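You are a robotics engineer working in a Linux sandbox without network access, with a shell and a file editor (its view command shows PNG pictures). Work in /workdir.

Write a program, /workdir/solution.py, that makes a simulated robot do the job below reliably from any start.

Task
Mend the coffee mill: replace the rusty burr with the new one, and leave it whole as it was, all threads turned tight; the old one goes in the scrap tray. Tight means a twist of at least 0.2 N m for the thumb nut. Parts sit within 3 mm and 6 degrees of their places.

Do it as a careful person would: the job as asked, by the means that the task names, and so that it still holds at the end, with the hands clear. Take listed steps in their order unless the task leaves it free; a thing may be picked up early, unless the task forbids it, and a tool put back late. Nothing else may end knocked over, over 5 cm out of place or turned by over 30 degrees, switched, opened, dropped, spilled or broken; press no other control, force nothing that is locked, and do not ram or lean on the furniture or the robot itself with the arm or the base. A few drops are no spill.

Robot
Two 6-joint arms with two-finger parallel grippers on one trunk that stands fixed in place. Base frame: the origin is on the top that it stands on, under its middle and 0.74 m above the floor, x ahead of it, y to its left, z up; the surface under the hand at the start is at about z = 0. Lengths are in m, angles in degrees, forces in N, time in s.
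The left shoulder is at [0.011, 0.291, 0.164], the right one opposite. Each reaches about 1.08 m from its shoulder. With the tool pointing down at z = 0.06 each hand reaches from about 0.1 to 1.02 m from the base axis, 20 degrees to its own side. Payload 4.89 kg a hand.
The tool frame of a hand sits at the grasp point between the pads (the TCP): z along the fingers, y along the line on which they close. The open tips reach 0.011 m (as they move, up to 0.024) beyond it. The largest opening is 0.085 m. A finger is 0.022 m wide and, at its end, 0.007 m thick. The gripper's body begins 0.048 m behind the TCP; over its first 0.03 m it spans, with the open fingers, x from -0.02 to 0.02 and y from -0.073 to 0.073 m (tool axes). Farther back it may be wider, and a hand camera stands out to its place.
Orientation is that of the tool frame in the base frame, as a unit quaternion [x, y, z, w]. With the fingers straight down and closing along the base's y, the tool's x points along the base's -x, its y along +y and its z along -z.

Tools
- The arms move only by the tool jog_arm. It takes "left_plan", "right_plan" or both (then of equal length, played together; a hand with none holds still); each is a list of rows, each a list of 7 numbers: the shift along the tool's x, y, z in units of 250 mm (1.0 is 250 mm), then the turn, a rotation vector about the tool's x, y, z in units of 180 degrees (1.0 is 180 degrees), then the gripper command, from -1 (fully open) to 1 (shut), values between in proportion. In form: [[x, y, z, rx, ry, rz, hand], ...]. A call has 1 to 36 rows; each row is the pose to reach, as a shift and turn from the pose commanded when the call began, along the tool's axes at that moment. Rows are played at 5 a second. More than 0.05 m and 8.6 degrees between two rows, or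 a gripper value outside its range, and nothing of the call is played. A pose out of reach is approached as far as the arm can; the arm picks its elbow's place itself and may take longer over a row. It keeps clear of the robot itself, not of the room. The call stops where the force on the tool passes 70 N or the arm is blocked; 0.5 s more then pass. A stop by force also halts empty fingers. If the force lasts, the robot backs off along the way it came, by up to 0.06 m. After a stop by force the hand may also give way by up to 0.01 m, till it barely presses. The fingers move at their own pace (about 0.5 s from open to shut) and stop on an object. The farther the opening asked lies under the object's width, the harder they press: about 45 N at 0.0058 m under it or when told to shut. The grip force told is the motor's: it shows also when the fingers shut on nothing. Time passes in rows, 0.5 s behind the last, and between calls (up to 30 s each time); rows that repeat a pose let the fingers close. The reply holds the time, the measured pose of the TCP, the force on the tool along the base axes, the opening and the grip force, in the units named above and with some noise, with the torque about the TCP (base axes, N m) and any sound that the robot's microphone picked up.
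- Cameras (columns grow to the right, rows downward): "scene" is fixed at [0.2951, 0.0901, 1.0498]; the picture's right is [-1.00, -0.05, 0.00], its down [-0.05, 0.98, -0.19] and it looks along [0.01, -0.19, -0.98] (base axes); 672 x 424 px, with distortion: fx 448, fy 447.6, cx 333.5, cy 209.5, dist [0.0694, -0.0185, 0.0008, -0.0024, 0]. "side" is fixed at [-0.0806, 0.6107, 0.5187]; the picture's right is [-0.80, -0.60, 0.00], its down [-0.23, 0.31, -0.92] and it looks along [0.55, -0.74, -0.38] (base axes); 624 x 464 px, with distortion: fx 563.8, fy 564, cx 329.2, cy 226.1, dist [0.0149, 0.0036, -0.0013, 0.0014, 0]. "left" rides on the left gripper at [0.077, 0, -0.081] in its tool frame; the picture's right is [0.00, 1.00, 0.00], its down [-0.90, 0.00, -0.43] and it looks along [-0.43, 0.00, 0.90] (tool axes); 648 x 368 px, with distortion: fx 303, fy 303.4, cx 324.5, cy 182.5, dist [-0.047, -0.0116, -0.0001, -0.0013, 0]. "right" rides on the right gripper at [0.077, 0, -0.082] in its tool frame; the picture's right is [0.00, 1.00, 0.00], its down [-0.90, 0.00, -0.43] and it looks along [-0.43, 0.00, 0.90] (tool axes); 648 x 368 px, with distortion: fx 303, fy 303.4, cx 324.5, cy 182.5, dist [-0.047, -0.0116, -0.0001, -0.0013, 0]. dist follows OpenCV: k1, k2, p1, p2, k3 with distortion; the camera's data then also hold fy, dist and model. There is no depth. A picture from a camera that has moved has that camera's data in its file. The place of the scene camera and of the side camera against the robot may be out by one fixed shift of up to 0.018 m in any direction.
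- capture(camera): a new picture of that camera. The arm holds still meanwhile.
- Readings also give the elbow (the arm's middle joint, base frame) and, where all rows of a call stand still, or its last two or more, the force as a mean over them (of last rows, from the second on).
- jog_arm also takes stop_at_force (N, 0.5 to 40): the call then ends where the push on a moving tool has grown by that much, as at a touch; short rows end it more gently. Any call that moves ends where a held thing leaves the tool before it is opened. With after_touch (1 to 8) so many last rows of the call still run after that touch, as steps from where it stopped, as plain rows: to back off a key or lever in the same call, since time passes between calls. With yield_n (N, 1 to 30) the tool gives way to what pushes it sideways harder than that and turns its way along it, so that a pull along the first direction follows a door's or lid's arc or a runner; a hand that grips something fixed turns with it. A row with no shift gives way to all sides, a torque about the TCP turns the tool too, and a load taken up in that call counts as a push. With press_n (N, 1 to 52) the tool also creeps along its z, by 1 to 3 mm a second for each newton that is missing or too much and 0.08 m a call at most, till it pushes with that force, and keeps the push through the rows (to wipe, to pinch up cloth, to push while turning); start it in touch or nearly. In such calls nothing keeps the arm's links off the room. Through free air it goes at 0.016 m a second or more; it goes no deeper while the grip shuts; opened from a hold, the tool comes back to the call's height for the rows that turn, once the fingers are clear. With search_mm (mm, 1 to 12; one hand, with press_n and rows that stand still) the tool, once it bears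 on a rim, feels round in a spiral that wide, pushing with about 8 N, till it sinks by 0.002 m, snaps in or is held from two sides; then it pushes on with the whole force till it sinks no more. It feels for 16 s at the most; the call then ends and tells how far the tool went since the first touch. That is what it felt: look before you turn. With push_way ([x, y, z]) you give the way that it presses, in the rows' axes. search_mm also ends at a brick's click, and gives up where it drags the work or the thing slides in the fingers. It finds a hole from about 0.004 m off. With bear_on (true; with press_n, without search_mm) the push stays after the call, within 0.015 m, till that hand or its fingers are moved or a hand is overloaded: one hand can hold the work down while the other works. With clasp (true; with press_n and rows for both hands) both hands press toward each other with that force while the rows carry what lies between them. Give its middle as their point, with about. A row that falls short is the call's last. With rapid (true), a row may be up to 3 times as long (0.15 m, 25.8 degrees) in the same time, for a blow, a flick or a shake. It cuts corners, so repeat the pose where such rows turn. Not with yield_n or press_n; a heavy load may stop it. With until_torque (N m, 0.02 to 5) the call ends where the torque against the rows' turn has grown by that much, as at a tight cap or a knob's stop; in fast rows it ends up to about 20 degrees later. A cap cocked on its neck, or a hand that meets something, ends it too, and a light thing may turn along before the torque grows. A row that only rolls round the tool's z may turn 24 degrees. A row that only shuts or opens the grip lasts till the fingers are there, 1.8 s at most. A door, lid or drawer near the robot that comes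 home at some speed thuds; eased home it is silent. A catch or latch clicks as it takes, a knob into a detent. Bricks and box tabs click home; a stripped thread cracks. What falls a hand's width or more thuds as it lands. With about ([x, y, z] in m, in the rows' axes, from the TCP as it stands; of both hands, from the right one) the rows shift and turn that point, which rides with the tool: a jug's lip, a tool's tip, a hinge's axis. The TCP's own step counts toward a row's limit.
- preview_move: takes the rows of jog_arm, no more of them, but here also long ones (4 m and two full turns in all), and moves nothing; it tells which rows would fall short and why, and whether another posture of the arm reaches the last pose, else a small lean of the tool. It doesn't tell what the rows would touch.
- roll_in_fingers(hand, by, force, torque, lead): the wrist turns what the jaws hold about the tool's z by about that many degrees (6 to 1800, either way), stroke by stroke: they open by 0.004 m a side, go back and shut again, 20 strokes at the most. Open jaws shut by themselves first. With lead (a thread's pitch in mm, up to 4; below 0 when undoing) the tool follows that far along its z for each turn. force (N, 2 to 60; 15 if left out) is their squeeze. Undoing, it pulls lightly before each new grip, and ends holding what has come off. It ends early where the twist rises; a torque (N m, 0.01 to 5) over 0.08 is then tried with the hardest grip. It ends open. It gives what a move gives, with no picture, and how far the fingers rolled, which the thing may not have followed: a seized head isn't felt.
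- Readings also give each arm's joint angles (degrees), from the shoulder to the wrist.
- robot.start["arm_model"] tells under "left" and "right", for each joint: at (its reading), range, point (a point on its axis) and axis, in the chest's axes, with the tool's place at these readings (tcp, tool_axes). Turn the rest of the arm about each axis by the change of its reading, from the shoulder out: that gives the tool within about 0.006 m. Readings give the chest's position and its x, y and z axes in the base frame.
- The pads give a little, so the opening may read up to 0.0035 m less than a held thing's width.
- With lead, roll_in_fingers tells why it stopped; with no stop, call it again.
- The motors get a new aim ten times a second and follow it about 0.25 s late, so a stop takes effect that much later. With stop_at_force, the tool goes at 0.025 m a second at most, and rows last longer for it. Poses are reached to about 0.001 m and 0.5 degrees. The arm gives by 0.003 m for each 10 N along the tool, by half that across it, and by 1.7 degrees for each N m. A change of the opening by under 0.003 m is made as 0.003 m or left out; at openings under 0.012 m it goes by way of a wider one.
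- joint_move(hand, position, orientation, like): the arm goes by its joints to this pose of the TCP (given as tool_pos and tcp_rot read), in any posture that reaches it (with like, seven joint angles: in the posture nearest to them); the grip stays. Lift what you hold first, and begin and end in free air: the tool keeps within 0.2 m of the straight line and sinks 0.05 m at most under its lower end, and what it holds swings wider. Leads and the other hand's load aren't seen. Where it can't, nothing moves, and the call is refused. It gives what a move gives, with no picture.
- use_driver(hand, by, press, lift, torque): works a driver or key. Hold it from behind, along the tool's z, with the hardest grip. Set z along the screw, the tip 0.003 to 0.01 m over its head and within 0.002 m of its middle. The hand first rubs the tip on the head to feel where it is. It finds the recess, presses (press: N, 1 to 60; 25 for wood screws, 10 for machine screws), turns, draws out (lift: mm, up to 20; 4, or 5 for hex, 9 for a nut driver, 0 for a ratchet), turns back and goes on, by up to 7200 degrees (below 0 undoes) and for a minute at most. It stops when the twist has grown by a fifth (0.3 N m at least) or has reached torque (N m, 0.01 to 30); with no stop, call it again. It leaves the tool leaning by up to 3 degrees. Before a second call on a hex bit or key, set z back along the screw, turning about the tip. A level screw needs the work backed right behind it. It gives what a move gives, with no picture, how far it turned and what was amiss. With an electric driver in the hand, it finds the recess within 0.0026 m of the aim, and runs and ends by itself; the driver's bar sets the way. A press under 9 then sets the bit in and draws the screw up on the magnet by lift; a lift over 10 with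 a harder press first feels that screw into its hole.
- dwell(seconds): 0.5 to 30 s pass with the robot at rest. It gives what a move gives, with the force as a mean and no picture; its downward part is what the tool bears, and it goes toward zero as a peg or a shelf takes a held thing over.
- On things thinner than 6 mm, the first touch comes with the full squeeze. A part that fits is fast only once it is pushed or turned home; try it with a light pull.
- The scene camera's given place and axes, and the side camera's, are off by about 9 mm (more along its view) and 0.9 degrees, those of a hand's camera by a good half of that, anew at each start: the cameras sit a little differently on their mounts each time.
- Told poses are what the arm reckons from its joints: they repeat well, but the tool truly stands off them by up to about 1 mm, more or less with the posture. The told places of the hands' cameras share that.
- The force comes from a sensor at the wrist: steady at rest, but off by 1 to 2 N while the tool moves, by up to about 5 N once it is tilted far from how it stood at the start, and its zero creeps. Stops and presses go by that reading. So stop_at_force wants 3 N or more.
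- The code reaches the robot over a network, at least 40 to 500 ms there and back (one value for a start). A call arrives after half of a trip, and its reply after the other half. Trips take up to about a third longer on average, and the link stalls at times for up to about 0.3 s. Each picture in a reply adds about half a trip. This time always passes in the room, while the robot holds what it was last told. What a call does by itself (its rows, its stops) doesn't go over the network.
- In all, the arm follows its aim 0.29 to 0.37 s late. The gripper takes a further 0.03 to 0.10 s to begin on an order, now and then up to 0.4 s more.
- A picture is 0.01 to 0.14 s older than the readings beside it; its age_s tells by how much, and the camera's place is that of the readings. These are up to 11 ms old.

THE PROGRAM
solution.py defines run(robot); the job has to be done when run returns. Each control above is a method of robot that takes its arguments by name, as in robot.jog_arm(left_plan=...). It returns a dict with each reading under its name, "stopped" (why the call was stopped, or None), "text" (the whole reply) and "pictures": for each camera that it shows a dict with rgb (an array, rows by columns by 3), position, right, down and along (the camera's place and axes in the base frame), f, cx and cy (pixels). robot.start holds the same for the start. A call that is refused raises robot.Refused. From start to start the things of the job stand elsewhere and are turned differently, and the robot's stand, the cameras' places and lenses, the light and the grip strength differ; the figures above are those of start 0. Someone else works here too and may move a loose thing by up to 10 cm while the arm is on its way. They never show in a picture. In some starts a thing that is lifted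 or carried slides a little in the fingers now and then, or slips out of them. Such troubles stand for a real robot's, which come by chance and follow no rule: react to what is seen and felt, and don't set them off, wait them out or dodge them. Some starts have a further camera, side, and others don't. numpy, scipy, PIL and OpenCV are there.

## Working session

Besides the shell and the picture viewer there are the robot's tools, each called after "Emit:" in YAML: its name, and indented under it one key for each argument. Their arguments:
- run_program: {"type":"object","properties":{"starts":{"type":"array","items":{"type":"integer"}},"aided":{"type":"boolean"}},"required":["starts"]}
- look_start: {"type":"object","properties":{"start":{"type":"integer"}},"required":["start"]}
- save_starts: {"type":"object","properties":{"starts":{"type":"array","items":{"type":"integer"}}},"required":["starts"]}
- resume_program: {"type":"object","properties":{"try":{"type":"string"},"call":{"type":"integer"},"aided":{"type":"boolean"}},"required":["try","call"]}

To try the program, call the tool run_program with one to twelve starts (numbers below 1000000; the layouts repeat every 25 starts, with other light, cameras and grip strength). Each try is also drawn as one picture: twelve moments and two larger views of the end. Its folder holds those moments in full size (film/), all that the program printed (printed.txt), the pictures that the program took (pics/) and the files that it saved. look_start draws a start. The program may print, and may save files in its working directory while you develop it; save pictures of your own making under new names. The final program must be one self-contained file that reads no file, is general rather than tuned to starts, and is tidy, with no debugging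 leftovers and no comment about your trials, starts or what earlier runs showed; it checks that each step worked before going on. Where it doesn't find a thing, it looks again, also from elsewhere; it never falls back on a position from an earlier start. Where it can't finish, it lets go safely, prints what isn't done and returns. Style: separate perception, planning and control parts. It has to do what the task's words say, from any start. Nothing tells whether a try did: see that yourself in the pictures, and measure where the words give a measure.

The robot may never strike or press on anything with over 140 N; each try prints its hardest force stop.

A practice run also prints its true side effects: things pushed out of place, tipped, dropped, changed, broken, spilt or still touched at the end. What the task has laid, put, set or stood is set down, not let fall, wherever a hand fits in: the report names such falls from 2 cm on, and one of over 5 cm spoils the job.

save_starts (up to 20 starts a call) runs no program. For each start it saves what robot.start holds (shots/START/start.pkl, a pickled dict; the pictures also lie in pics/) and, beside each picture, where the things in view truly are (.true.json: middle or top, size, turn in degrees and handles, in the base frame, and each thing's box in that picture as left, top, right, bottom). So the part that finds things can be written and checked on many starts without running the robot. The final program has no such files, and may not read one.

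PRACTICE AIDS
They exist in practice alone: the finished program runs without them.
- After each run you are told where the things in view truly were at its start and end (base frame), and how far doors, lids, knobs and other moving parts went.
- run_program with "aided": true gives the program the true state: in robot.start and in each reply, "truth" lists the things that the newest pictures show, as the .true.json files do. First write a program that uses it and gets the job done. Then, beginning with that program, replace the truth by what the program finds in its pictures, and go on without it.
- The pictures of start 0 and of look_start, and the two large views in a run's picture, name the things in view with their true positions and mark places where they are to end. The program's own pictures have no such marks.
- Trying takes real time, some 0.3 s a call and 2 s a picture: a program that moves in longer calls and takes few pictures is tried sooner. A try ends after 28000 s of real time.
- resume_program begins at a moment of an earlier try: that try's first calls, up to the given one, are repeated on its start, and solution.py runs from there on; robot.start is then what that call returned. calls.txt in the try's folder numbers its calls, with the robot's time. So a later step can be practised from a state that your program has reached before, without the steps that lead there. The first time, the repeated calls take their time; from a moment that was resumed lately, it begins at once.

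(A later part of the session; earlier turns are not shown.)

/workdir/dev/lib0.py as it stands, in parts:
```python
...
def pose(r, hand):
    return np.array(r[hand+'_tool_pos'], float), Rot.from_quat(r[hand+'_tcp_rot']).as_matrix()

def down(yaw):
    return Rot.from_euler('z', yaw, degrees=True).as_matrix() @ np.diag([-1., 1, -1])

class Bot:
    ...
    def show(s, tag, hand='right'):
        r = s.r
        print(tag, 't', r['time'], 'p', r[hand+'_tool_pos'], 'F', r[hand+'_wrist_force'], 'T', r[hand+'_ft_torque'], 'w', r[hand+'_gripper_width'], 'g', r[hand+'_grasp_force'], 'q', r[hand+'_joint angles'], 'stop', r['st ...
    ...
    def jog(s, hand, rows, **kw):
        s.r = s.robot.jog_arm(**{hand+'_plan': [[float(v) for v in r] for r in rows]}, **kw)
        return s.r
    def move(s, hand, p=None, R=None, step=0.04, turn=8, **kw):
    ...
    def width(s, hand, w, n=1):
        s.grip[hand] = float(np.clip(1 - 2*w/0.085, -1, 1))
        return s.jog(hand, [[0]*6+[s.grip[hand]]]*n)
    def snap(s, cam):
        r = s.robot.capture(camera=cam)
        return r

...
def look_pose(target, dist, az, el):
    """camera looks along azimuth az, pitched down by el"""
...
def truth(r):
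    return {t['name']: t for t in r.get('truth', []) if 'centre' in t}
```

View /workdir/runs/003_start15/film.png

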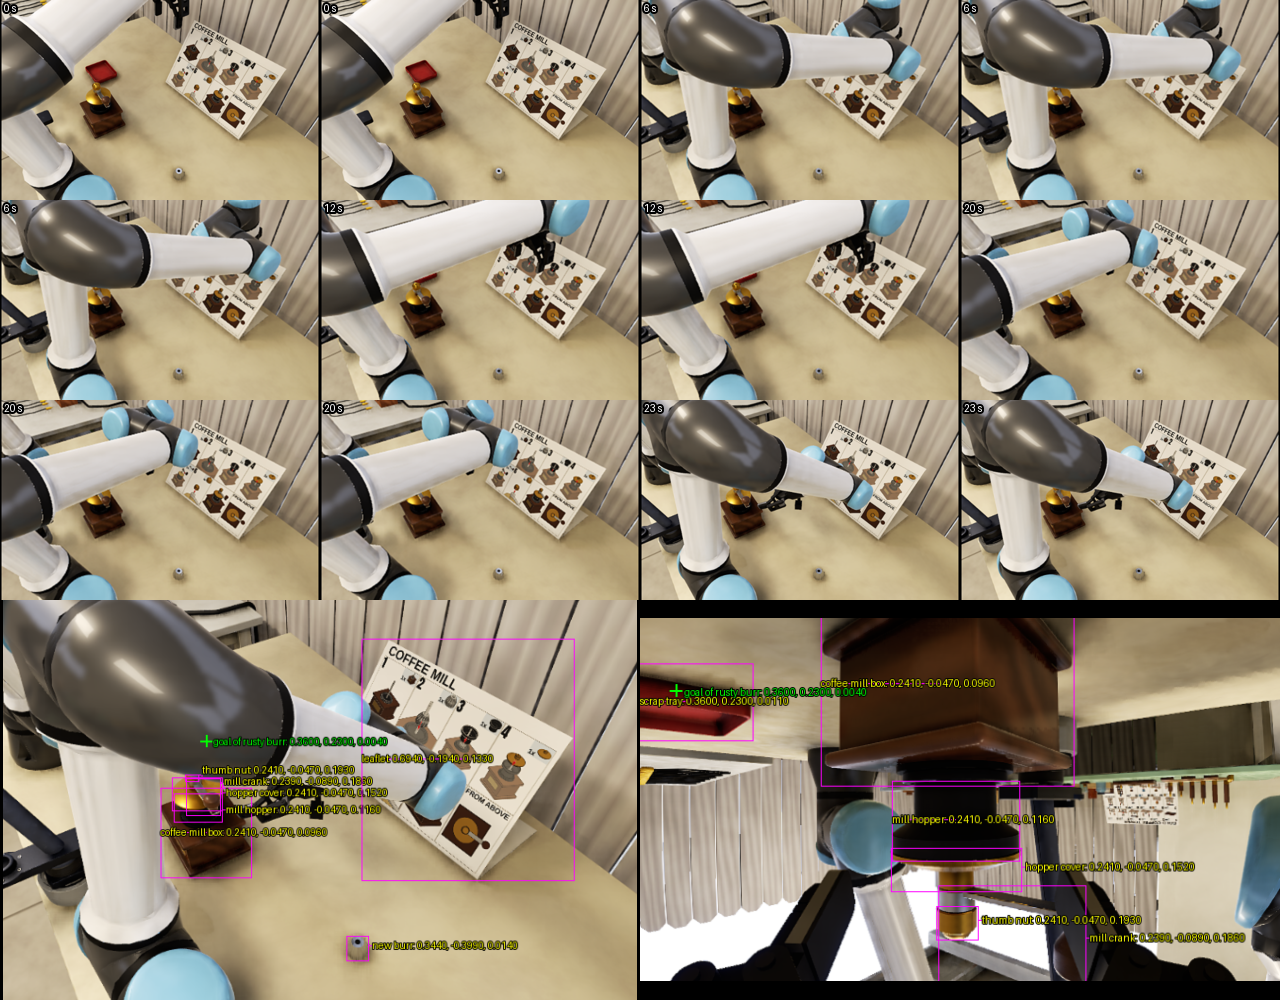

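```bash
cd /workdir; cat > dev/mont.py <<'EOF'
import sys
from PIL import Image, ImageDraw
import argparse
ap=argparse.ArgumentParser(); ap.add_argument('files',nargs='+'); ap.add_argument('-o',default='/tmp/m.png'); ap.add_argument('-c',type=int,default=2); ap.add_argument('-s',type=float,default=1); ap.add_argument('-r',action='store_true'); ap.add_argument('--crop')
a=ap.parse_args()
ims=[]
for f in a.files:
    im=Image.open(f).convert('RGB')
    if a.crop: im=im.crop(tuple(map(int,a.crop.split(','))))
    if a.r: im=im.rotate(180)
    im=im.resize((int(im.width*a.s),int(im.height*a.s)),Image.LANCZOS)
    ImageDraw.Draw(im).text((2,2),'/'.join(f.split('/')[-3:]).replace('pics/',''),fill=(0,255,0))
    ims.append(im)
w=max(i.width for i in ims);h=max(i.height for i in ims)
W=Image.new('RGB',(w*a.c,h*((len(ims)+a.c-1)//a.c)))
for i,im in enumerate(ims): W.paste(im,((i%a.c)*w,(i//a.c)*h))
W.save(a.o)
EOF
P=runs/003_start15/pics; python3 dev/mont.py -r $P/004_right.png $P/008_right.png $P/014_right.png $P/011_right.png -o /tmp/m0.png;  python3 dev/mont.py -r $P/018_right.png $P/020_right.png $P/023_right.png $P/025_right.png $P/027_right.png --crop 160,0,500,368 -s 1.5 -c 3 -o /tmp/m1.png
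```

```text
(no output)
```

View /tmp/m0.png

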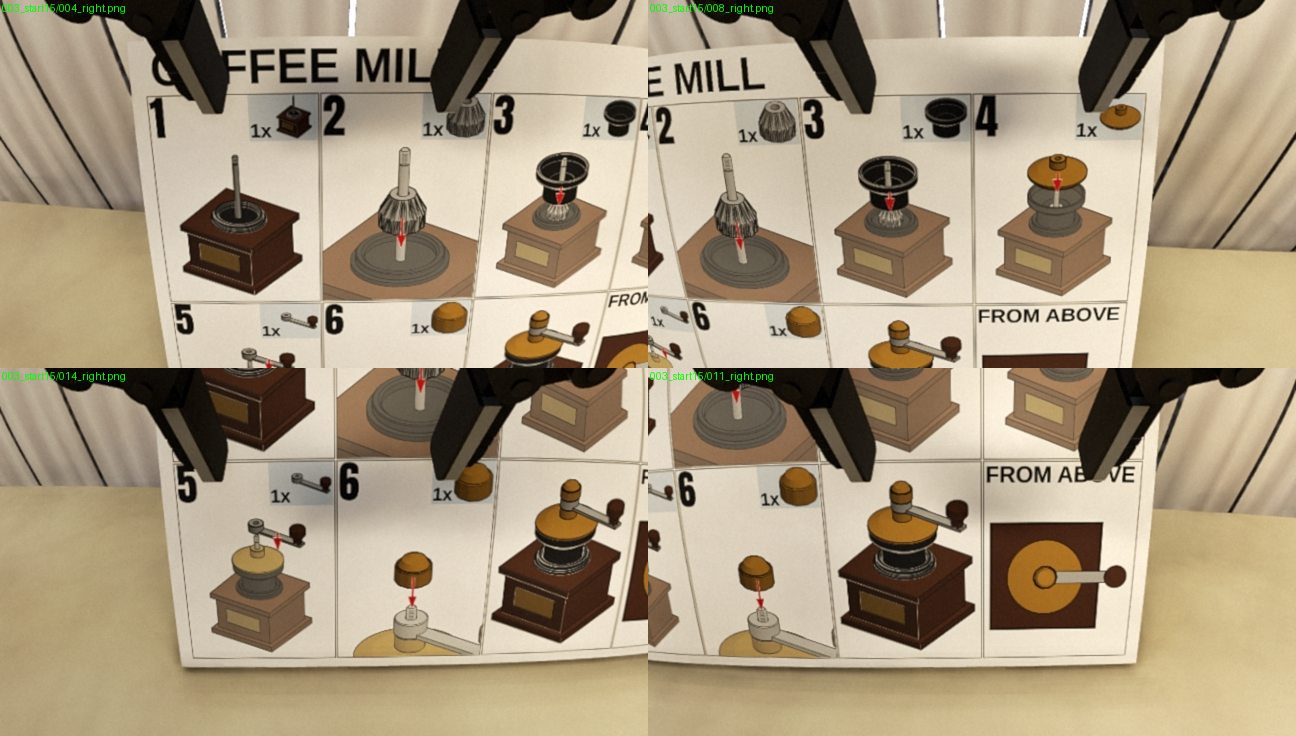

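View /tmp/m1.png

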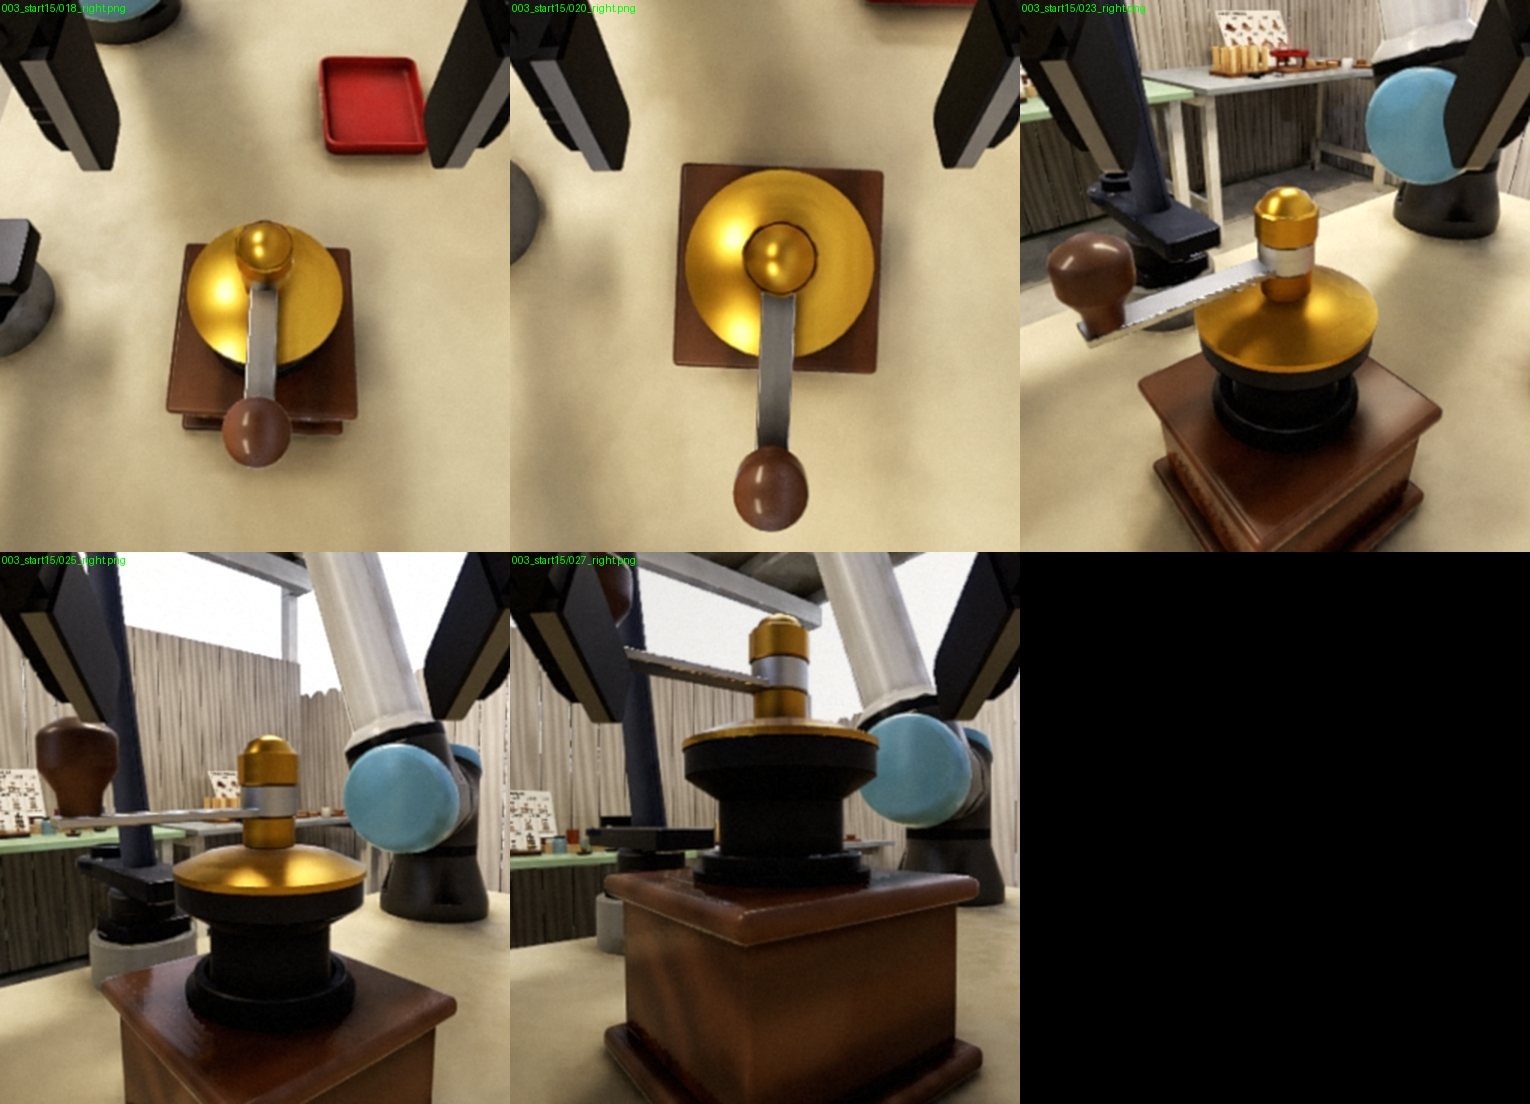

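```bash
cd /workdir; python3 -c "
from PIL import Image
im=Image.open('/tmp/m0.png')
W=Image.new('RGB',(1500,800))
for i,b in enumerate([(370,135,445,235),(225,500,315,620),(380,540,460,647),(850,145,930,252),(1020,140,1100,247),(275,460,340,547),(745,90,805,170),(195,145,275,252)]):
    W.paste(im.crop(b).resize((300,400),Image.BICUBIC),((i%5)*300,(i//5)*400))
W.save('/tmp/m.png')"
```

```text
(no output)
```

View /tmp/m.png

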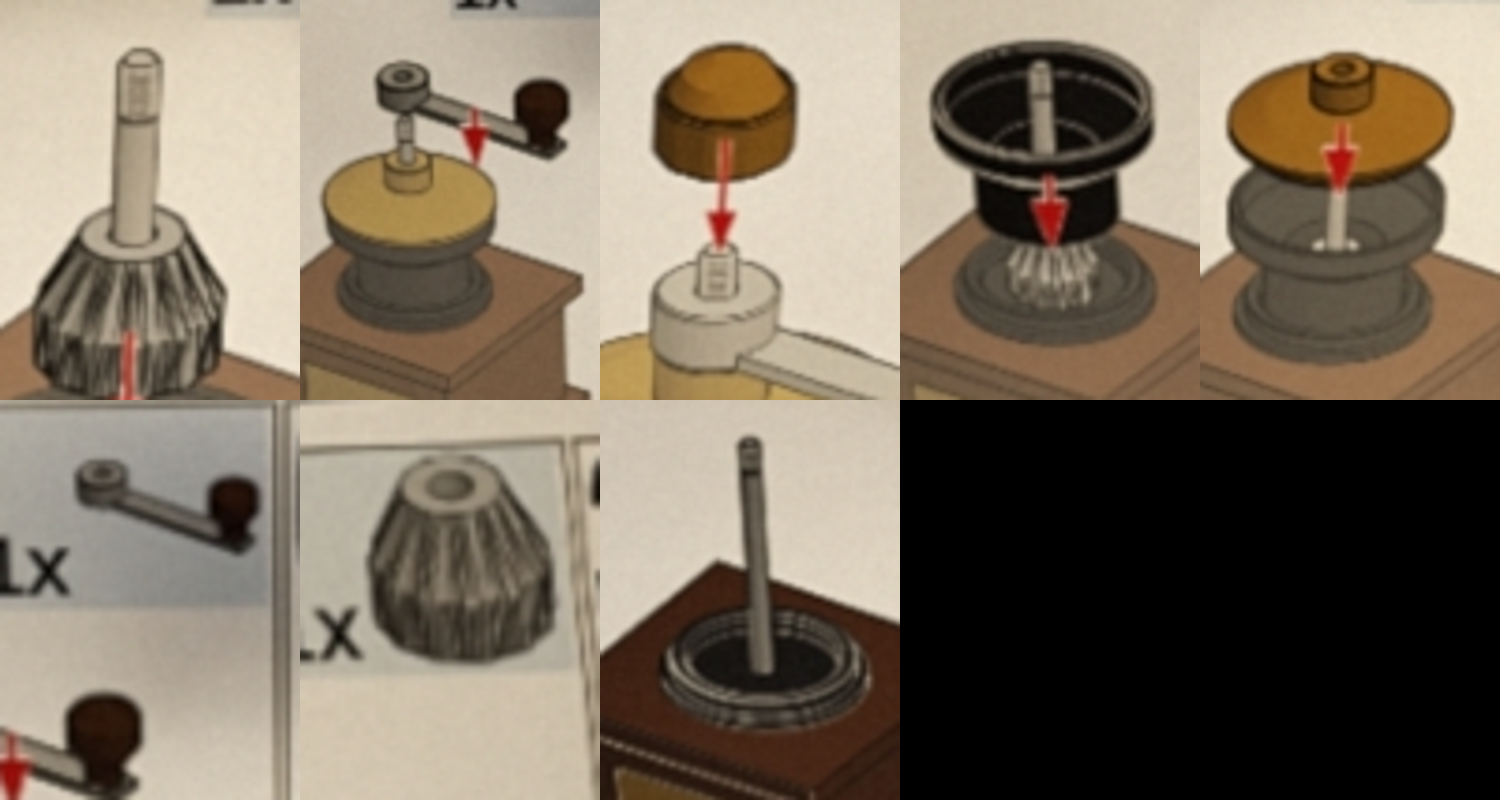

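```bash
cd /workdir; cat > dev/e2.py <<'EOF'
def tr(b, names=None):
    r = b.robot.capture(camera='side')
    for n, t in truth(r).items():
        if n not in ('leaflet', 'scrap tray'): print('     ', n, t['centre'], t['yaw'], t['tilt'], t['foot_top_z'])
def extra(r):
    return [l for l in r['text'].split('\n') if not l.startswith(('left_', 'right_', 'chest', 'time'))]
def run(robot):
    b = Bot(robot)
    m = np.array([0.241, -0.047, 0])
    b.move('right', [0.45, -0.4, 0.45])
    b.move('left', m + [0, 0, 0.3], down(-60)); b.show('above', 'left')
    b.snap('left')
    b.width('left', 0.045)
    b.move('left', m + [0, 0, 0.208], step=0.02); b.show('at', 'left')
    b.snap('left')
    b.width('left', 0.0, 3); b.show('grip', 'left')
    b.snap('left')
    for k in range(8):
        b.jog('left', [[0, 0, 0, 0, 0, -4/180, 1]]); b.show('turn', 'left'); print(extra(b.r))
    tr(b)
    b.r = robot.roll_in_fingers(hand='left', by=-360, force=15, lead=-1.25); b.show('roll', 'left'); print(extra(b.r))
    tr(b)
    b.r = robot.roll_in_fingers(hand='left', by=-1800, force=15, lead=-1.25); b.show('roll', 'left'); print(extra(b.r))
    tr(b)
    b.snap('left')
EOF
cat dev/lib0.py dev/e2.py > solution.py
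```

```text
(no output)
```

Emit:
run_program:
  starts: [15]
  aided: true

```text
start 15: the program ran to its end; ended at 120 s after 22 calls; force stops 0; side effects: none; picture: runs/004_start15/film.png
truly, at the start (base frame, m): coffee mill box middle [0.241, -0.047, 0.096], turned -93.0 degrees; new burr middle [0.344, -0.399, 0.014], turned 130.0 degrees; mill hopper middle [0.241, -0.047, 0.116], turned -93.0 degrees; hopper cover middle [0.241, -0.047, 0.152], turned -93.0 degrees; mill crank middle [0.239, -0.089, 0.186], turned -93.0 degrees; thumb nut middle [0.241, -0.047, 0.193], turned -93.0 degrees; scrap tray top [0.36, 0.23, 0.004], turned -90.0 degrees; scrap tray middle [0.36, 0.23, 0.011], turned -90.0 degrees; leaflet middle [0.694, -0.194, 0.133], turned -85.0 degrees
truly, at the end (base frame, m): coffee mill box middle [0.24, -0.047, 0.096], turned -92.0 degrees; new burr middle [0.344, -0.399, 0.014], turned 130.0 degrees; mill hopper middle [0.24, -0.047, 0.116], turned -92.0 degrees; hopper cover middle [0.24, -0.047, 0.152], turned -92.0 degrees; mill crank middle [0.239, -0.09, 0.183], turned -91.0 degrees; thumb nut middle [0.24, -0.047, 0.197], turned 79.0 degrees; scrap tray middle [0.36, 0.23, 0.011], turned -90.0 degrees
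0, 108.3, 110.4, 90.1, 9.4] stop None
["left joints allow a turn about the tool's z of: [180.0, -160.0]"]
turn t 13.9 p [0.2411, -0.0473, 0.2083] F [0.6, 0.0, 0.6] T [0.03, 0.06, -0.03] w 0.0272 g 35.9 q [53.3, 2.3, 0.0, 108.3, 110.4, 90.1, 13.1] stop None
["left joints allow a turn about the tool's z of: [180.0, -160.0]"]
turn t 14.8 p [0.2412, -0.0473, 0.2084] F [0.7, -0.1, 0.1] T [0.05, 0.09, -0.03] w 0.0272 g 34.9 q [53.3, 2.3, 0.0, 108.3, 110.4, 90.1, 17.3] stop None
["left joints allow a turn about the tool's z of: [190.0, -150.0]"]
turn t 15.7 p [0.2412, -0.0473, 0.2084] F [0.7, 0.6, 0.2] T [-0.06, 0.09, -0.03] w 0.0272 g 36.6 q [53.3, 2.3, 0.0, 108.3, 110.3, 90.0, 21.0] stop None
["left joints allow a turn about the tool's z of: [190.0, -150.0]"]
turn t 16.6 p [0.2412, -0.0472, 0.2084] F [-0.1, -0.2, 0.4] T [0.05, -0.02, -0.03] w 0.0272 g 35.5 q [53.3, 2.3, 0.0, 108.3, 110.3, 90.0, 25.2] stop None
["left joints allow a turn about the tool's z of: [200.0, -150.0]"]
      coffee mill box [0.241, -0.047, 0.096] -92.0 0 [0.0, 0.192]
      new burr [0.344, -0.399, 0.014] 130.0 0 [0.0, 0.028]
      mill hopper [0.241, -0.047, 0.116] -92.0 0 [0.09, 0.142]
      hopper cover [0.241, -0.047, 0.152] -92.0 0 [0.135, 0.168]
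      mill crank [0.239, -0.089, 0.186] -92.0 0 [0.168, 0.205]
      thumb nut [0.241, -0.047, 0.193] -60.0 0 [0.182, 0.204]
roll t 52.9 p [0.242, -0.0474, 0.2095] F [0.0, -0.1, -0.4] T [0.01, 0.01, 0.01] w 0.0412 g 0.2 q [53.0, 2.0, 0.0, 108.5, 110.6, 89.5, 25.1] stop None
['fingers rolled: -360.0', 'strokes: 4']
      coffee mill box [0.241, -0.047, 0.096] -92.0 0 [0.0, 0.192]
      new burr [0.344, -0.399, 0.014] 130.0 0 [0.0, 0.028]
      mill hopper [0.241, -0.047, 0.116] -92.0 0 [0.09, 0.142]
      hopper cover [0.241, -0.047, 0.152] -92.0 0 [0.135, 0.168]
      mill crank [0.239, -0.09, 0.185] -91.0 3 [0.163, 0.206]
      thumb nut [0.241, -0.047, 0.194] -58.0 0 [0.183, 0.205]
roll t 119.3 p [0.2405, -0.0468, 0.2126] F [0.9, -0.3, -0.4] T [0.06, 0.13, -0.01] w 0.0412 g 0.0 q [53.6, 1.7, 0.0, 108.4, 110.7, 90.6, 155.6] stop None
['fingers rolled: -850.0', 'strokes: 6']
      coffee mill box [0.24, -0.047, 0.096] -92.0 0 [0.0, 0.192]
      new burr [0.344, -0.399, 0.014] 130.0 0 [0.0, 0.028]
      mill hopper [0.24, -0.047, 0.116] -92.0 0 [0.09, 0.142]
      hopper cover [0.24, -0.047, 0.152] -92.0 0 [0.135, 0.168]
      mill crank [0.239, -0.09, 0.183] -91.0 7 [0.158, 0.208]
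      thumb nut [0.24, -0.047, 0.197] 79.0 0 [0.186, 0.208]
```

```bash
cd /workdir; head -12 runs/004_start15/printed.txt; ls runs/004_start15/pics/*.png; P=runs/004_start15/pics; python3 dev/mont.py -r $(ls $P/*_left.png | tail -4)
```

```text
above t 4.6 p [0.2404, -0.0472, 0.2999] F [-0.1, 0.0, -0.2] T [0.01, 0.01, 0.0] w 0.0851 g 0.0 q [53.5, -0.7, 0.0, 97.6, 96.7, 90.3, -6.7] stop None
at t 7.7 p [0.241, -0.0474, 0.2082] F [0.1, -0.3, 0.0] T [0.03, 0.02, 0.0] w 0.0451 g 0.1 q [53.4, 2.3, 0.0, 108.3, 110.4, 90.1, -6.7] stop None
grip t 9.3 p [0.241, -0.0474, 0.2083] F [0.5, 0.6, 0.6] T [0.02, 0.07, 0.0] w 0.0272 g 35.6 q [53.4, 2.3, 0.0, 108.3, 110.4, 90.1, -6.8] stop None
turn t 10.3 p [0.241, -0.0474, 0.2083] F [0.5, 0.4, 0.1] T [-0.02, 0.11, -0.07] w 0.0272 g 35.9 q [53.4, 2.3, 0.0, 108.3, 110.4, 90.1, -2.9] stop None
["left joints allow a turn about the tool's z of: [170.0, -170.0]"]
turn t 11.2 p [0.2411, -0.0474, 0.2083] F [0.6, -0.3, 0.9] T [0.07, 0.07, -0.09] w 0.0272 g 35.4 q [53.4, 2.3, 0.0, 108.3, 110.4, 90.1, 1.1] stop None
["left joints allow a turn about the tool's z of: [170.0, -170.0]"]
turn t 12.1 p [0.2411, -0.0474, 0.2083] F [0.4, 0.2, 0.3] T [0.0, 0.05, -0.07] w 0.0272 g 36.1 q [53.4, 2.3, 0.0, 108.3, 110.4, 90.1, 5.2] stop None
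["left joints allow a turn about the tool's z of: [180.0, -170.0]"]
turn t 13.0 p [0.2411, -0.0473, 0.2083] F [0.2, -0.3, 0.6] T [0.04, 0.02, -0.05] w 0.0272 g 36.2 q [53.4, 2.3, 0.0, 108.3, 110.4, 90.1, 9.4] stop None
["left joints allow a turn about the tool's z of: [180.0, -160.0]"]
turn t 13.9 p [0.2411, -0.0473, 0.2083] F [0.6, 0.0, 0.6] T [0.03, 0.06, -0.03] w 0.0272 g 35.9 q [53.3, 2.3, 0.0, 108.3, 110.4, 90.1, 13.1] stop None
runs/004_start15/pics/000_left.png
runs/004_start15/pics/000_right.png
runs/004_start15/pics/000_scene.png
runs/004_start15/pics/000_side.png
runs/004_start15/pics/003_left.png
runs/004_start15/pics/007_left.png
runs/004_start15/pics/009_left.png
runs/004_start15/pics/020_side.png
runs/004_start15/pics/023_side.png
runs/004_start15/pics/026_side.png
runs/004_start15/pics/027_left.png
```

View /tmp/m.png

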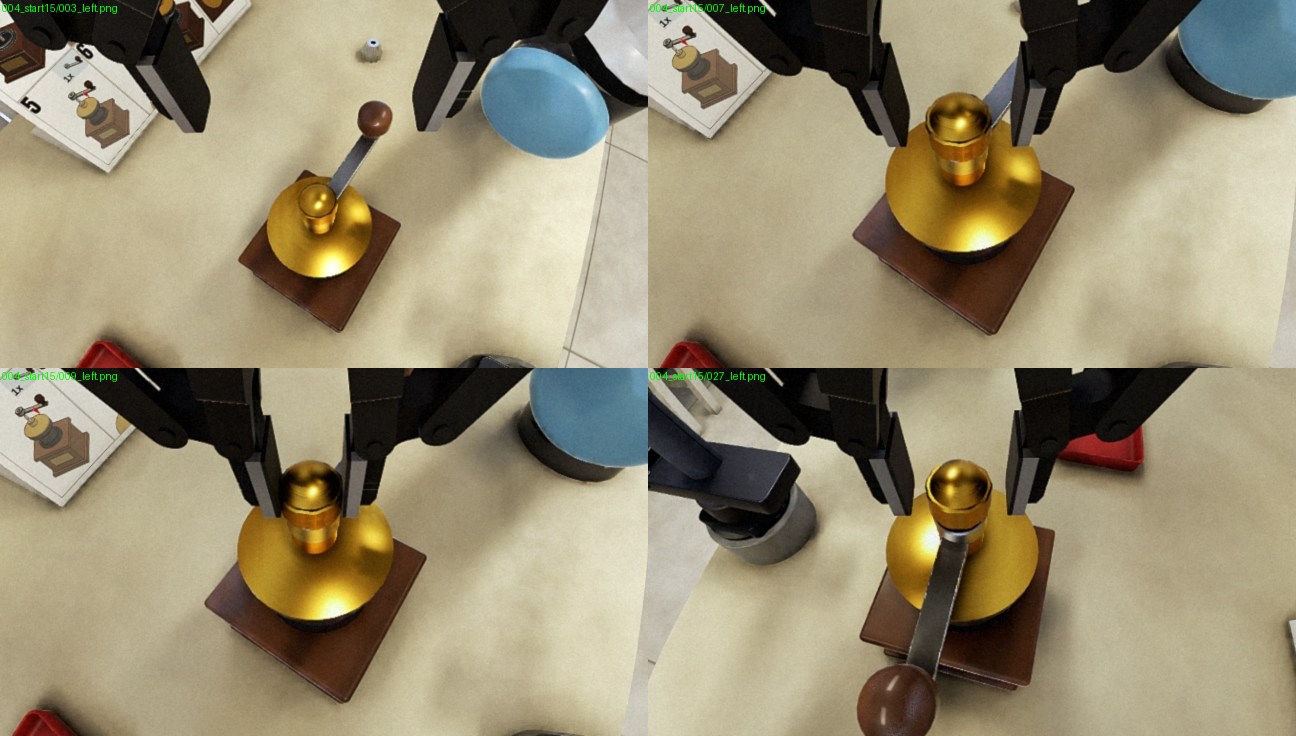

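```bash
cd /workdir; cat >> dev/lib0.py <<'EOF'
def tr(b, names=None):
    r = b.robot.capture(camera='side')
    for n, t in truth(r).items():
        if n not in ('leaflet', 'scrap tray') and (names is None or any(k in n for k in names)): print('     ', n, t['centre'], t['yaw'], t['tilt'], t['foot_top_z'])
    return truth(r)
def extra(r):
    return [l for l in r['text'].split('\n') if not l.startswith(('left', 'right', 'chest', 'time'))]
EOF
cat > dev/e3.py <<'EOF'
def run(robot):
    b = Bot(robot); b.grip['left'] = 0.03
    m = np.array([0.2405, -0.047, 0])
    for k in range(3):
        b.r = robot.roll_in_fingers(hand='left', by=-1800, force=15, lead=-1.25); b.show('roll', 'left'); print(extra(b.r))
        tr(b, ['nut', 'crank', 'box'])
        if b.r['left_gripper_width'] < 0.033: break
    b.grip['left'] = 1
    b.snap('left')
    p, R = pose(b.r, 'left')
    b.move('left', p + [0, 0, 0.03], step=0.005, stop_at_force=5); b.show('up', 'left')
    tr(b, ['nut', 'crank', 'box'])
    b.snap('left')
    b.move('left', [0.35, 0.05, 0.25], down(-60))
    p, R = look_pose([0.35, 0.05, 0.23], 0.2, 110, -15)
    b.move('right', p + [0.05, -0.1, 0.05], R); b.move('right', p, R); b.show('r'); b.snap('right')
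    b.move('right', [0.45, -0.2, 0.3])
    b.move('left', [0.35, 0.1, 0.05], down(-60))
    b.move('left', [0.35, 0.1, 0.015], step=0.002, stop_at_force=3); b.show('down', 'left'); print(extra(b.r))
    b.width('left', 0.05, 2)
    b.move('left', [0.35, 0.1, 0.1]); b.snap('left')
    b.move('left', [0.35, 0.3, 0.3])
    for az, el, d, z in [(140, 5, 0.16, 0.18), (140, 45, 0.14, 0.18), (120, 89, 0.14, 0.18)]:
        p, R = look_pose(m + [0, 0, z], d, az, el)
        b.move('right', p, R); b.show('mill')
        b.snap('right')
    b.move('right', [0.35, -0.2, 0.35]); b.move('right', [0.45, -0.4, 0.4], down(60))
    tr(b)
EOF
cat dev/lib0.py dev/e3.py > solution.py
```

```text
(no output)
```

Emit:
resume_program:
  try: "004_start15"
  call: 20
  aided: true

```text
start 15: the program ran to its end; ended at 306 s after 30 calls; force stops 0; side effects: none; picture: runs/005_start15/film.png
truly, at the start (base frame, m): coffee mill box middle [0.241, -0.047, 0.096], turned -93.0 degrees; new burr middle [0.344, -0.399, 0.014], turned 130.0 degrees; mill hopper middle [0.241, -0.047, 0.116], turned -93.0 degrees; hopper cover middle [0.241, -0.047, 0.152], turned -93.0 degrees; mill crank middle [0.239, -0.089, 0.186], turned -93.0 degrees; thumb nut middle [0.241, -0.047, 0.193], turned -93.0 degrees; scrap tray top [0.36, 0.23, 0.004], turned -90.0 degrees; scrap tray middle [0.36, 0.23, 0.011], turned -90.0 degrees; leaflet middle [0.694, -0.194, 0.133], turned -85.0 degrees
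truly, at the end (base frame, m): coffee mill box middle [0.241, -0.047, 0.096], turned -93.0 degrees; new burr middle [0.344, -0.399, 0.014], turned 130.0 degrees; mill hopper middle [0.241, -0.047, 0.116], turned -93.0 degrees; hopper cover middle [0.241, -0.047, 0.152], turned -93.0 degrees; mill crank middle [0.239, -0.09, 0.183], turned -92.0 degrees; thumb nut middle [0.35, 0.1, 0.011], turned 79.0 degrees; scrap tray top [0.36, 0.23, 0.004], turned -90.0 degrees; scrap tray middle [0.36, 0.23, 0.011], turned -90.0 degrees; leaflet middle [0.694, -0.194, 0.133], turned -85.0 degrees
gers rolled: -721.0', 'strokes: 7']
      coffee mill box [0.241, -0.047, 0.096] -93.0 0 [0.0, 0.192]
      mill crank [0.239, -0.09, 0.183] -92.0 7 [0.158, 0.208]
      thumb nut [0.241, -0.047, 0.2] 67.0 0 [0.189, 0.211]
roll t 270.5 p [0.2411, -0.0469, 0.2229] F [0.1, 0.0, -1.4] T [-0.01, 0.03, -0.01] w 0.028 g 35.8 q [53.5, 1.7, 0.0, 106.5, 107.8, 90.4, 150.4] stop it has come off its thread and is still held
['fingers rolled: -170.0', 'strokes: 2', 'stopped: it has come off its thread and is still held']
      coffee mill box [0.241, -0.047, 0.096] -93.0 0 [0.0, 0.192]
      mill crank [0.239, -0.09, 0.183] -92.0 7 [0.158, 0.208]
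      thumb nut [0.241, -0.047, 0.206] -124.0 1 [0.195, 0.218]
up t 272.8 p [0.241, -0.0468, 0.2535] F [0.8, 0.3, -1.2] T [-0.06, 0.12, 0.0] w 0.028 g 36.4 q [53.5, 0.5, 0.0, 103.1, 103.1, 90.4, 150.4] stop None
      coffee mill box [0.241, -0.047, 0.096] -93.0 0 [0.0, 0.192]
      mill crank [0.239, -0.09, 0.183] -92.0 7 [0.158, 0.208]
      thumb nut [0.241, -0.046, 0.237] -124.0 1 [0.225, 0.248]
r t 283.1 p [0.3836, -0.043, 0.2393] F [1.5, 1.0, 2.1] T [-0.18, -0.14, 0.19] w 0.0851 g 0.1 q [2.8, 4.7, 0.0, 119.3, 65.8, 20.3, -149.4] stop None
down t 290.1 p [0.3503, 0.1003, 0.0279] F [0.5, -0.2, 0.3] T [0.04, 0.07, 0.01] w 0.028 g 36.1 q [29.7, 10.0, 0.0, 132.8, 142.8, 90.0, -30.6] stop stopped in row 14 (left hand): the force on the tool changed by as much as was asked; the commanded pose now lies on the row's line, as far along as the tool got
["stopped in row 14 (left hand): the force on the tool changed by as much as was asked; the commanded pose now lies on the row's line, as far along as the tool got"]
mill t 296.8 p [0.2788, -0.0795, 0.2189] F [1.1, -1.5, 0.9] T [0.12, -0.05, -0.1] w 0.0851 g 0.2 q [10.5, -1.2, 0.0, 117.6, 69.1, 48.3, -148.2] stop None
mill t 298.8 p [0.24, -0.0457, 0.2268] F [0.4, -1.1, 0.1] T [0.19, 0.03, -0.04] w 0.0851 g 0.0 q [33.6, -12.9, 0.0, 119.7, 101.2, 71.2, -107.3] stop None
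mill t 301.0 p [0.2236, -0.0175, 0.2138] F [0.4, 1.3, 1.2] T [-0.11, 0.08, -0.03] w 0.0851 g 0.1 q [61.7, 2.4, 0.0, 107.3, 96.3, 111.1, -56.0] stop None
      coffee mill box [0.241, -0.047, 0.096] -93.0 0 [0.0, 0.192]
      new burr [0.344, -0.399, 0.014] 130.0 0 [0.0, 0.028]
      mill hopper [0.241, -0.047, 0.116] -93.0 0 [0.09, 0.142]
      hopper cover [0.241, -0.047, 0.152] -93.0 0 [0.135, 0.168]
      mill crank [0.239, -0.09, 0.183] -92.0 7 [0.158, 0.208]
      thumb nut [0.35, 0.1, 0.011] 79.0 0 [0.0, 0.022]
```

```bash
cd /workdir; head -8 runs/005_start15/printed.txt; cat runs/005_start15/calls.txt | tr '\n' ';'; P=runs/005_start15/pics; ls -l --time-style=full-iso $P/*.png | cut -c30-; python3 dev/mont.py -r $(ls $P/*_left.png | tail -3) $(ls $P/*_right.png | tail -4) --crop 170,0,480,368 -s 1.25 -c 4
```

```text
roll t 181.2 p [0.2406, -0.0468, 0.2148] F [0.8, -0.1, -0.5] T [0.01, 0.12, 0.0] w 0.0392 g 0.1 q [53.6, 1.7, 0.0, 108.1, 110.1, 90.5, 156.0] stop None
['fingers rolled: -720.0', 'strokes: 5']
      coffee mill box [0.241, -0.047, 0.096] -92.0 0 [0.0, 0.192]
      mill crank [0.239, -0.09, 0.183] -92.0 7 [0.158, 0.208]
      thumb nut [0.241, -0.047, 0.2] 80.0 0 [0.189, 0.211]
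roll t 253.3 p [0.2407, -0.047, 0.2172] F [1.2, 0.4, -0.4] T [-0.07, 0.17, 0.02] w 0.04 g 0.0 q [53.6, 2.0, 0.0, 107.2, 108.7, 90.5, 160.6] stop None
['fingers rolled: -721.0', 'strokes: 7']
      coffee mill box [0.241, -0.047, 0.096] -93.0 0 [0.0, 0.192]
1 1.9 s jog_arm;2 4.6 s jog_arm;3 4.7 s capture;4 6.0 s jog_arm;5 7.7 s jog_arm;6 7.8 s capture;7 9.3 s jog_arm;8 9.3 s capture;9 10.3 s jog_arm;10 11.2 s jog_arm;11 12.1 s jog_arm;12 13.0 s jog_arm;13 13.9 s jog_arm;14 14.8 s jog_arm;15 15.7 s jog_arm;16 16.6 s jog_arm;17 16.6 s capture;18 52.9 s roll_in_fingers;19 53.0 s capture;20 119.3 s roll_in_fingers;21 181.2 s roll_in_fingers;22 181.3 s capture;23 253.3 s roll_in_fingers;24 253.3 s capture;25 270.5 s roll_in_fingers;26 270.6 s capture;27 270.7 s capture;28 272.8 s jog_arm;29 272.9 s capture;30 273.0 s capture;31 277.7 s jog_arm;32 281.6 s jog_arm;33 283.1 s jog_arm;34 283.1 s capture;35 284.9 s jog_arm;36 286.8 s jog_arm;37 290.1 s jog_arm;38 291.4 s jog_arm;39 292.5 s jog_arm;40 292.6 s capture;41 294.9 s jog_arm;42 296.8 s jog_arm;43 296.9 s capture;44 298.8 s jog_arm;45 298.9 s capture;46 301.0 s jog_arm;47 301.1 s capture;48 303.2 s jog_arm;49 305.7 s jog_arm;50 305.8 s capture;43 1970-01-01 00:00:00.000000000 +0000 runs/005_start15/pics/029_side.png
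02 1970-01-01 00:00:00.000000000 +0000 runs/005_start15/pics/032_side.png
28 1970-01-01 00:00:00.000000000 +0000 runs/005_start15/pics/035_side.png
45 1970-01-01 00:00:00.000000000 +0000 runs/005_start15/pics/036_left.png
68 1970-01-01 00:00:00.000000000 +0000 runs/005_start15/pics/038_side.png
22 1970-01-01 00:00:00.000000000 +0000 runs/005_start15/pics/039_left.png
89 1970-01-01 00:00:00.000000000 +0000 runs/005_start15/pics/043_right.png
94 1970-01-01 00:00:00.000000000 +0000 runs/005_start15/pics/050_left.png
03 1970-01-01 00:00:00.000000000 +0000 runs/005_start15/pics/053_right.png
94 1970-01-01 00:00:00.000000000 +0000 runs/005_start15/pics/055_right.png
65 1970-01-01 00:00:00.000000000 +0000 runs/005_start15/pics/058_right.png
52 1970-01-01 00:00:00.000000000 +0000 runs/005_start15/pics/061_side.png
```

View /tmp/m.png

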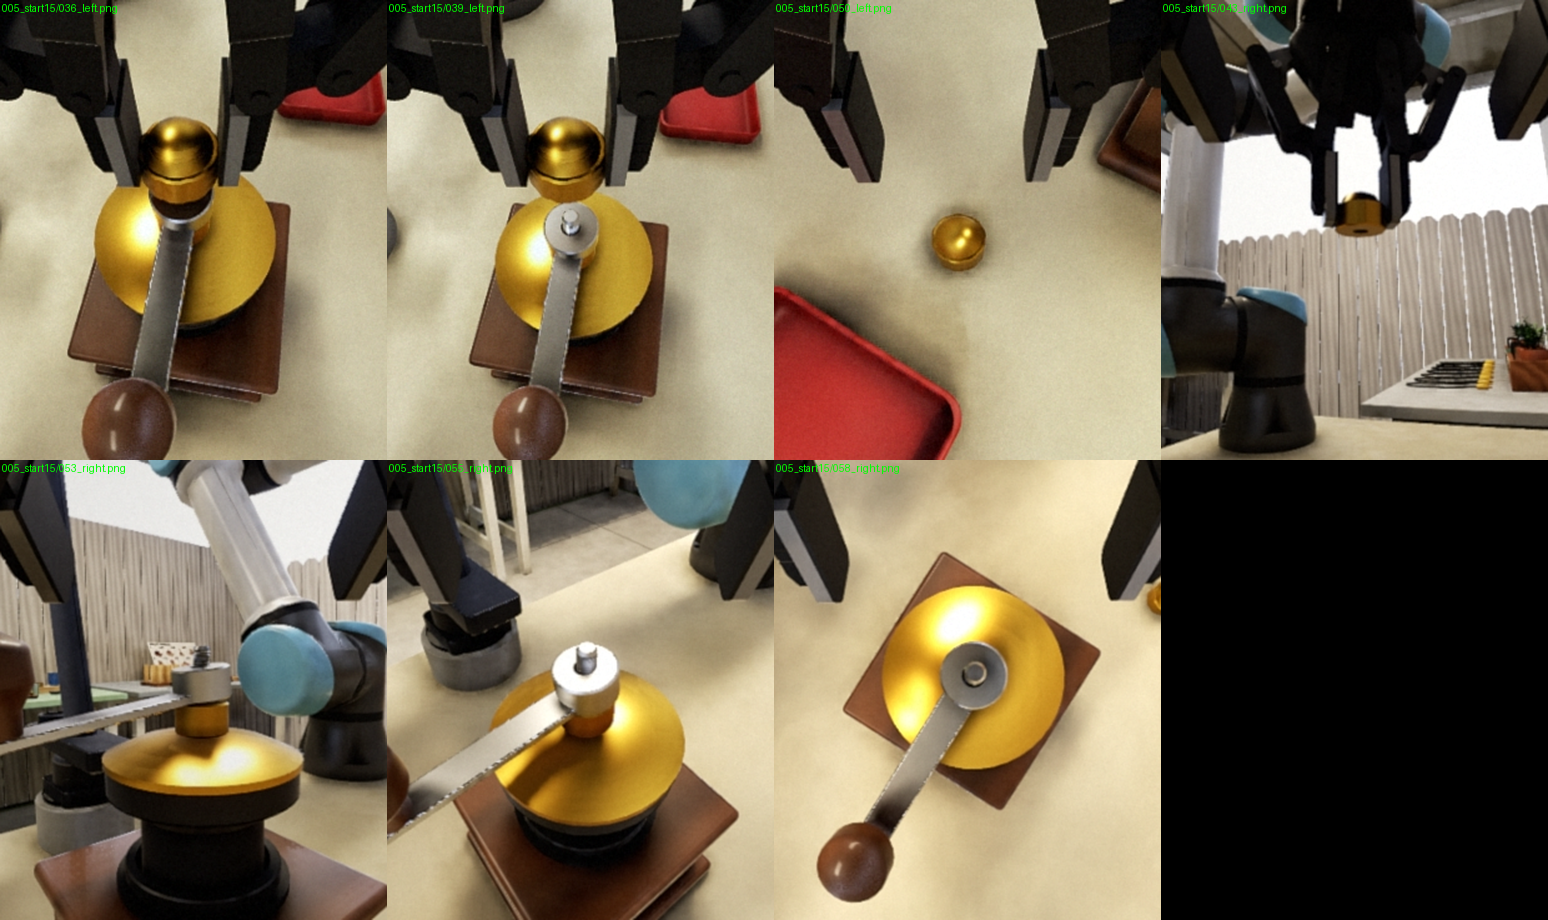

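```bash
cd /workdir; cat >> dev/lib0.py <<'EOF'
def G(w): return float(np.clip(1 - 2*w/0.085, -1, 1))
def tilted(yaw, tilt):
    # tilt>0: camera side goes up
    return down(yaw) @ Rot.from_euler('y', tilt, degrees=True).as_matrix()
def roll(b, hand, deg, dz=0, g=None, step=24, pre=(), post=(), **kw):
    n = int(np.ceil(abs(deg)/step))
    g = b.grip[hand] if g is None else g
    rows = [[0]*6+[x] for x in pre] + [[0, 0, dz*k/n/0.25, 0, 0, deg*k/n/180, g] for k in range(1, n+1)]
    rows += [rows[-1][:6]+[x] for x in post]
    b.grip[hand] = rows[-1][6]
    return b.jog(hand, rows, **kw)
EOF
cat > dev/e4.py <<'EOF'
def run(robot):
    b = Bot(robot); L = 'left'
    m = np.array([0.2408, -0.047, 0])
    b.move('right', [0.45, -0.4, 0.45])
    b.grip[L] = G(0.04)
    b.move(L, m + [0, 0, 0.3], down(-53))
    roll(b, L, 165)
    b.move(L, m + [0, 0, 0.207], step=0.02); b.show('at', L)
    for k in range(9):
        roll(b, L, -330, dz=-0.00125*330/360, g=G(0.024), step=23.6, pre=[G(0.024)]); b.show('undo', L); print(extra(b.r))
        if k == 8: break
        roll(b, L, 330, g=G(0.038), step=23.6, pre=[G(0.038)]); b.show('back', L)
        if k in (0, 4, 7): tr(b, ['nut', 'crank', 'box'])
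    b.grip[L] = 1
    b.move(L, pose(b.r, L)[0] + [0, 0, 0.02], step=0.005, stop_at_force=4); b.show('up', L)
    tr(b, ['nut', 'crank', 'box'])
    roll(b, L, 165)
    def put(xy, z, R, w):
        b.move(L, [*xy, pose(b.r, L)[0][2]], R)
        b.move(L, [*xy, z + 0.008]); b.r = robot.dwell(seconds=0.5); b.show('held', L); b.snap(L)
        b.move(L, [*xy, z - 0.008], step=0.002, stop_at_force=4); b.show('down', L)
        b.width(L, w); b.show('open', L); b.snap(L)
        b.move(L, [*xy, z + 0.07]); b.snap(L)
        b.move(L, [*xy, 0.26])
    put([0.36, 0.09], 0.025, down(-60), 0.045)
    # crank
    b.move(L, m + [0, 0, 0.26], down(-93)); b.snap(L)
    b.move(L, m + [0, 0, 0.195], step=0.02); b.width(L, 0); b.show('crank', L); b.snap(L)
    b.move(L, m + [0, 0, 0.235], step=0.005, stop_at_force=5); b.show('up', L); b.snap(L)
    tr(b, ['crank', 'box', 'cover'])
    put([0.44, 0.05], 0.03, down(-93), 0.045)
    # cover
    b.move(L, m + [0, 0, 0.26], down(-60)); b.snap(L)
    b.move(L, m + [0, 0, 0.179], step=0.02); b.width(L, 0); b.show('cover', L); b.snap(L)
    b.move(L, m + [0, 0, 0.25], step=0.005, stop_at_force=8); b.show('up', L); b.snap(L)
    tr(b, ['crank', 'box', 'cover'])
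    put([0.2, 0.12], 0.044, down(-60), 0.045)
    b.move(L, m + [0, 0, 0.26], down(-60)); b.snap(L)
    b.move(L, m + [0, 0, 0.23], tilted(-60, 40)); b.snap(L)
    b.move(L, [0.3, 0.25, 0.3], down(-60))
    for az, el, d, z in [(140, 0, 0.17, 0.125), (140, 35, 0.18, 0.14)]:
        p, R = look_pose(m + [0, 0, z], d, az, el)
        b.move('right', p, R); b.show('mill')
        b.snap('right')
    b.move('right', [0.45, -0.25, 0.25])
    # hopper rim
    b.grip[L] = G(0.02)
    R = down(-60); g = m + R[:, 1]*0.0408
    b.move(L, g + [0, 0, 0.25], R)
    b.move(L, g + [0, 0, 0.2], R); b.snap(L)
    b.move(L, g + [0, 0, 0.15], R, step=0.003, stop_at_force=3); b.show('rim', L); b.snap(L); b.snap('right')
    tr(b)
    b.move(L, pose(b.r, L)[0] + [0, 0, 0.003])
    b.width(L, 0, 2); b.show('hopper', L); b.snap(L)
    z = pose(b.r, L)[0][2]
    b.move(L, pose(b.r, L)[0] + [0, 0, 0.04], step=0.005, stop_at_force=10); b.show('up', L); b.snap(L); b.snap('right')
    tr(b)
    b.move(L, pose(b.r, L)[0] + [0, 0, 0.075], step=0.02); b.show('up', L); b.snap(L); b.snap('right')
    tr(b)
    put([0.44, -0.08], z - 0.09, down(-60), 0.02)
    tr(b)
    b.move(L, m + [0, 0, 0.26], down(-60)); b.snap(L)
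    b.grip[L] = G(0.044)
    b.move(L, m + [0, 0, 0.23], tilted(-60, 40)); b.snap(L)
EOF
cat dev/lib0.py dev/e4.py > solution.py
```

```text
(no output)
```

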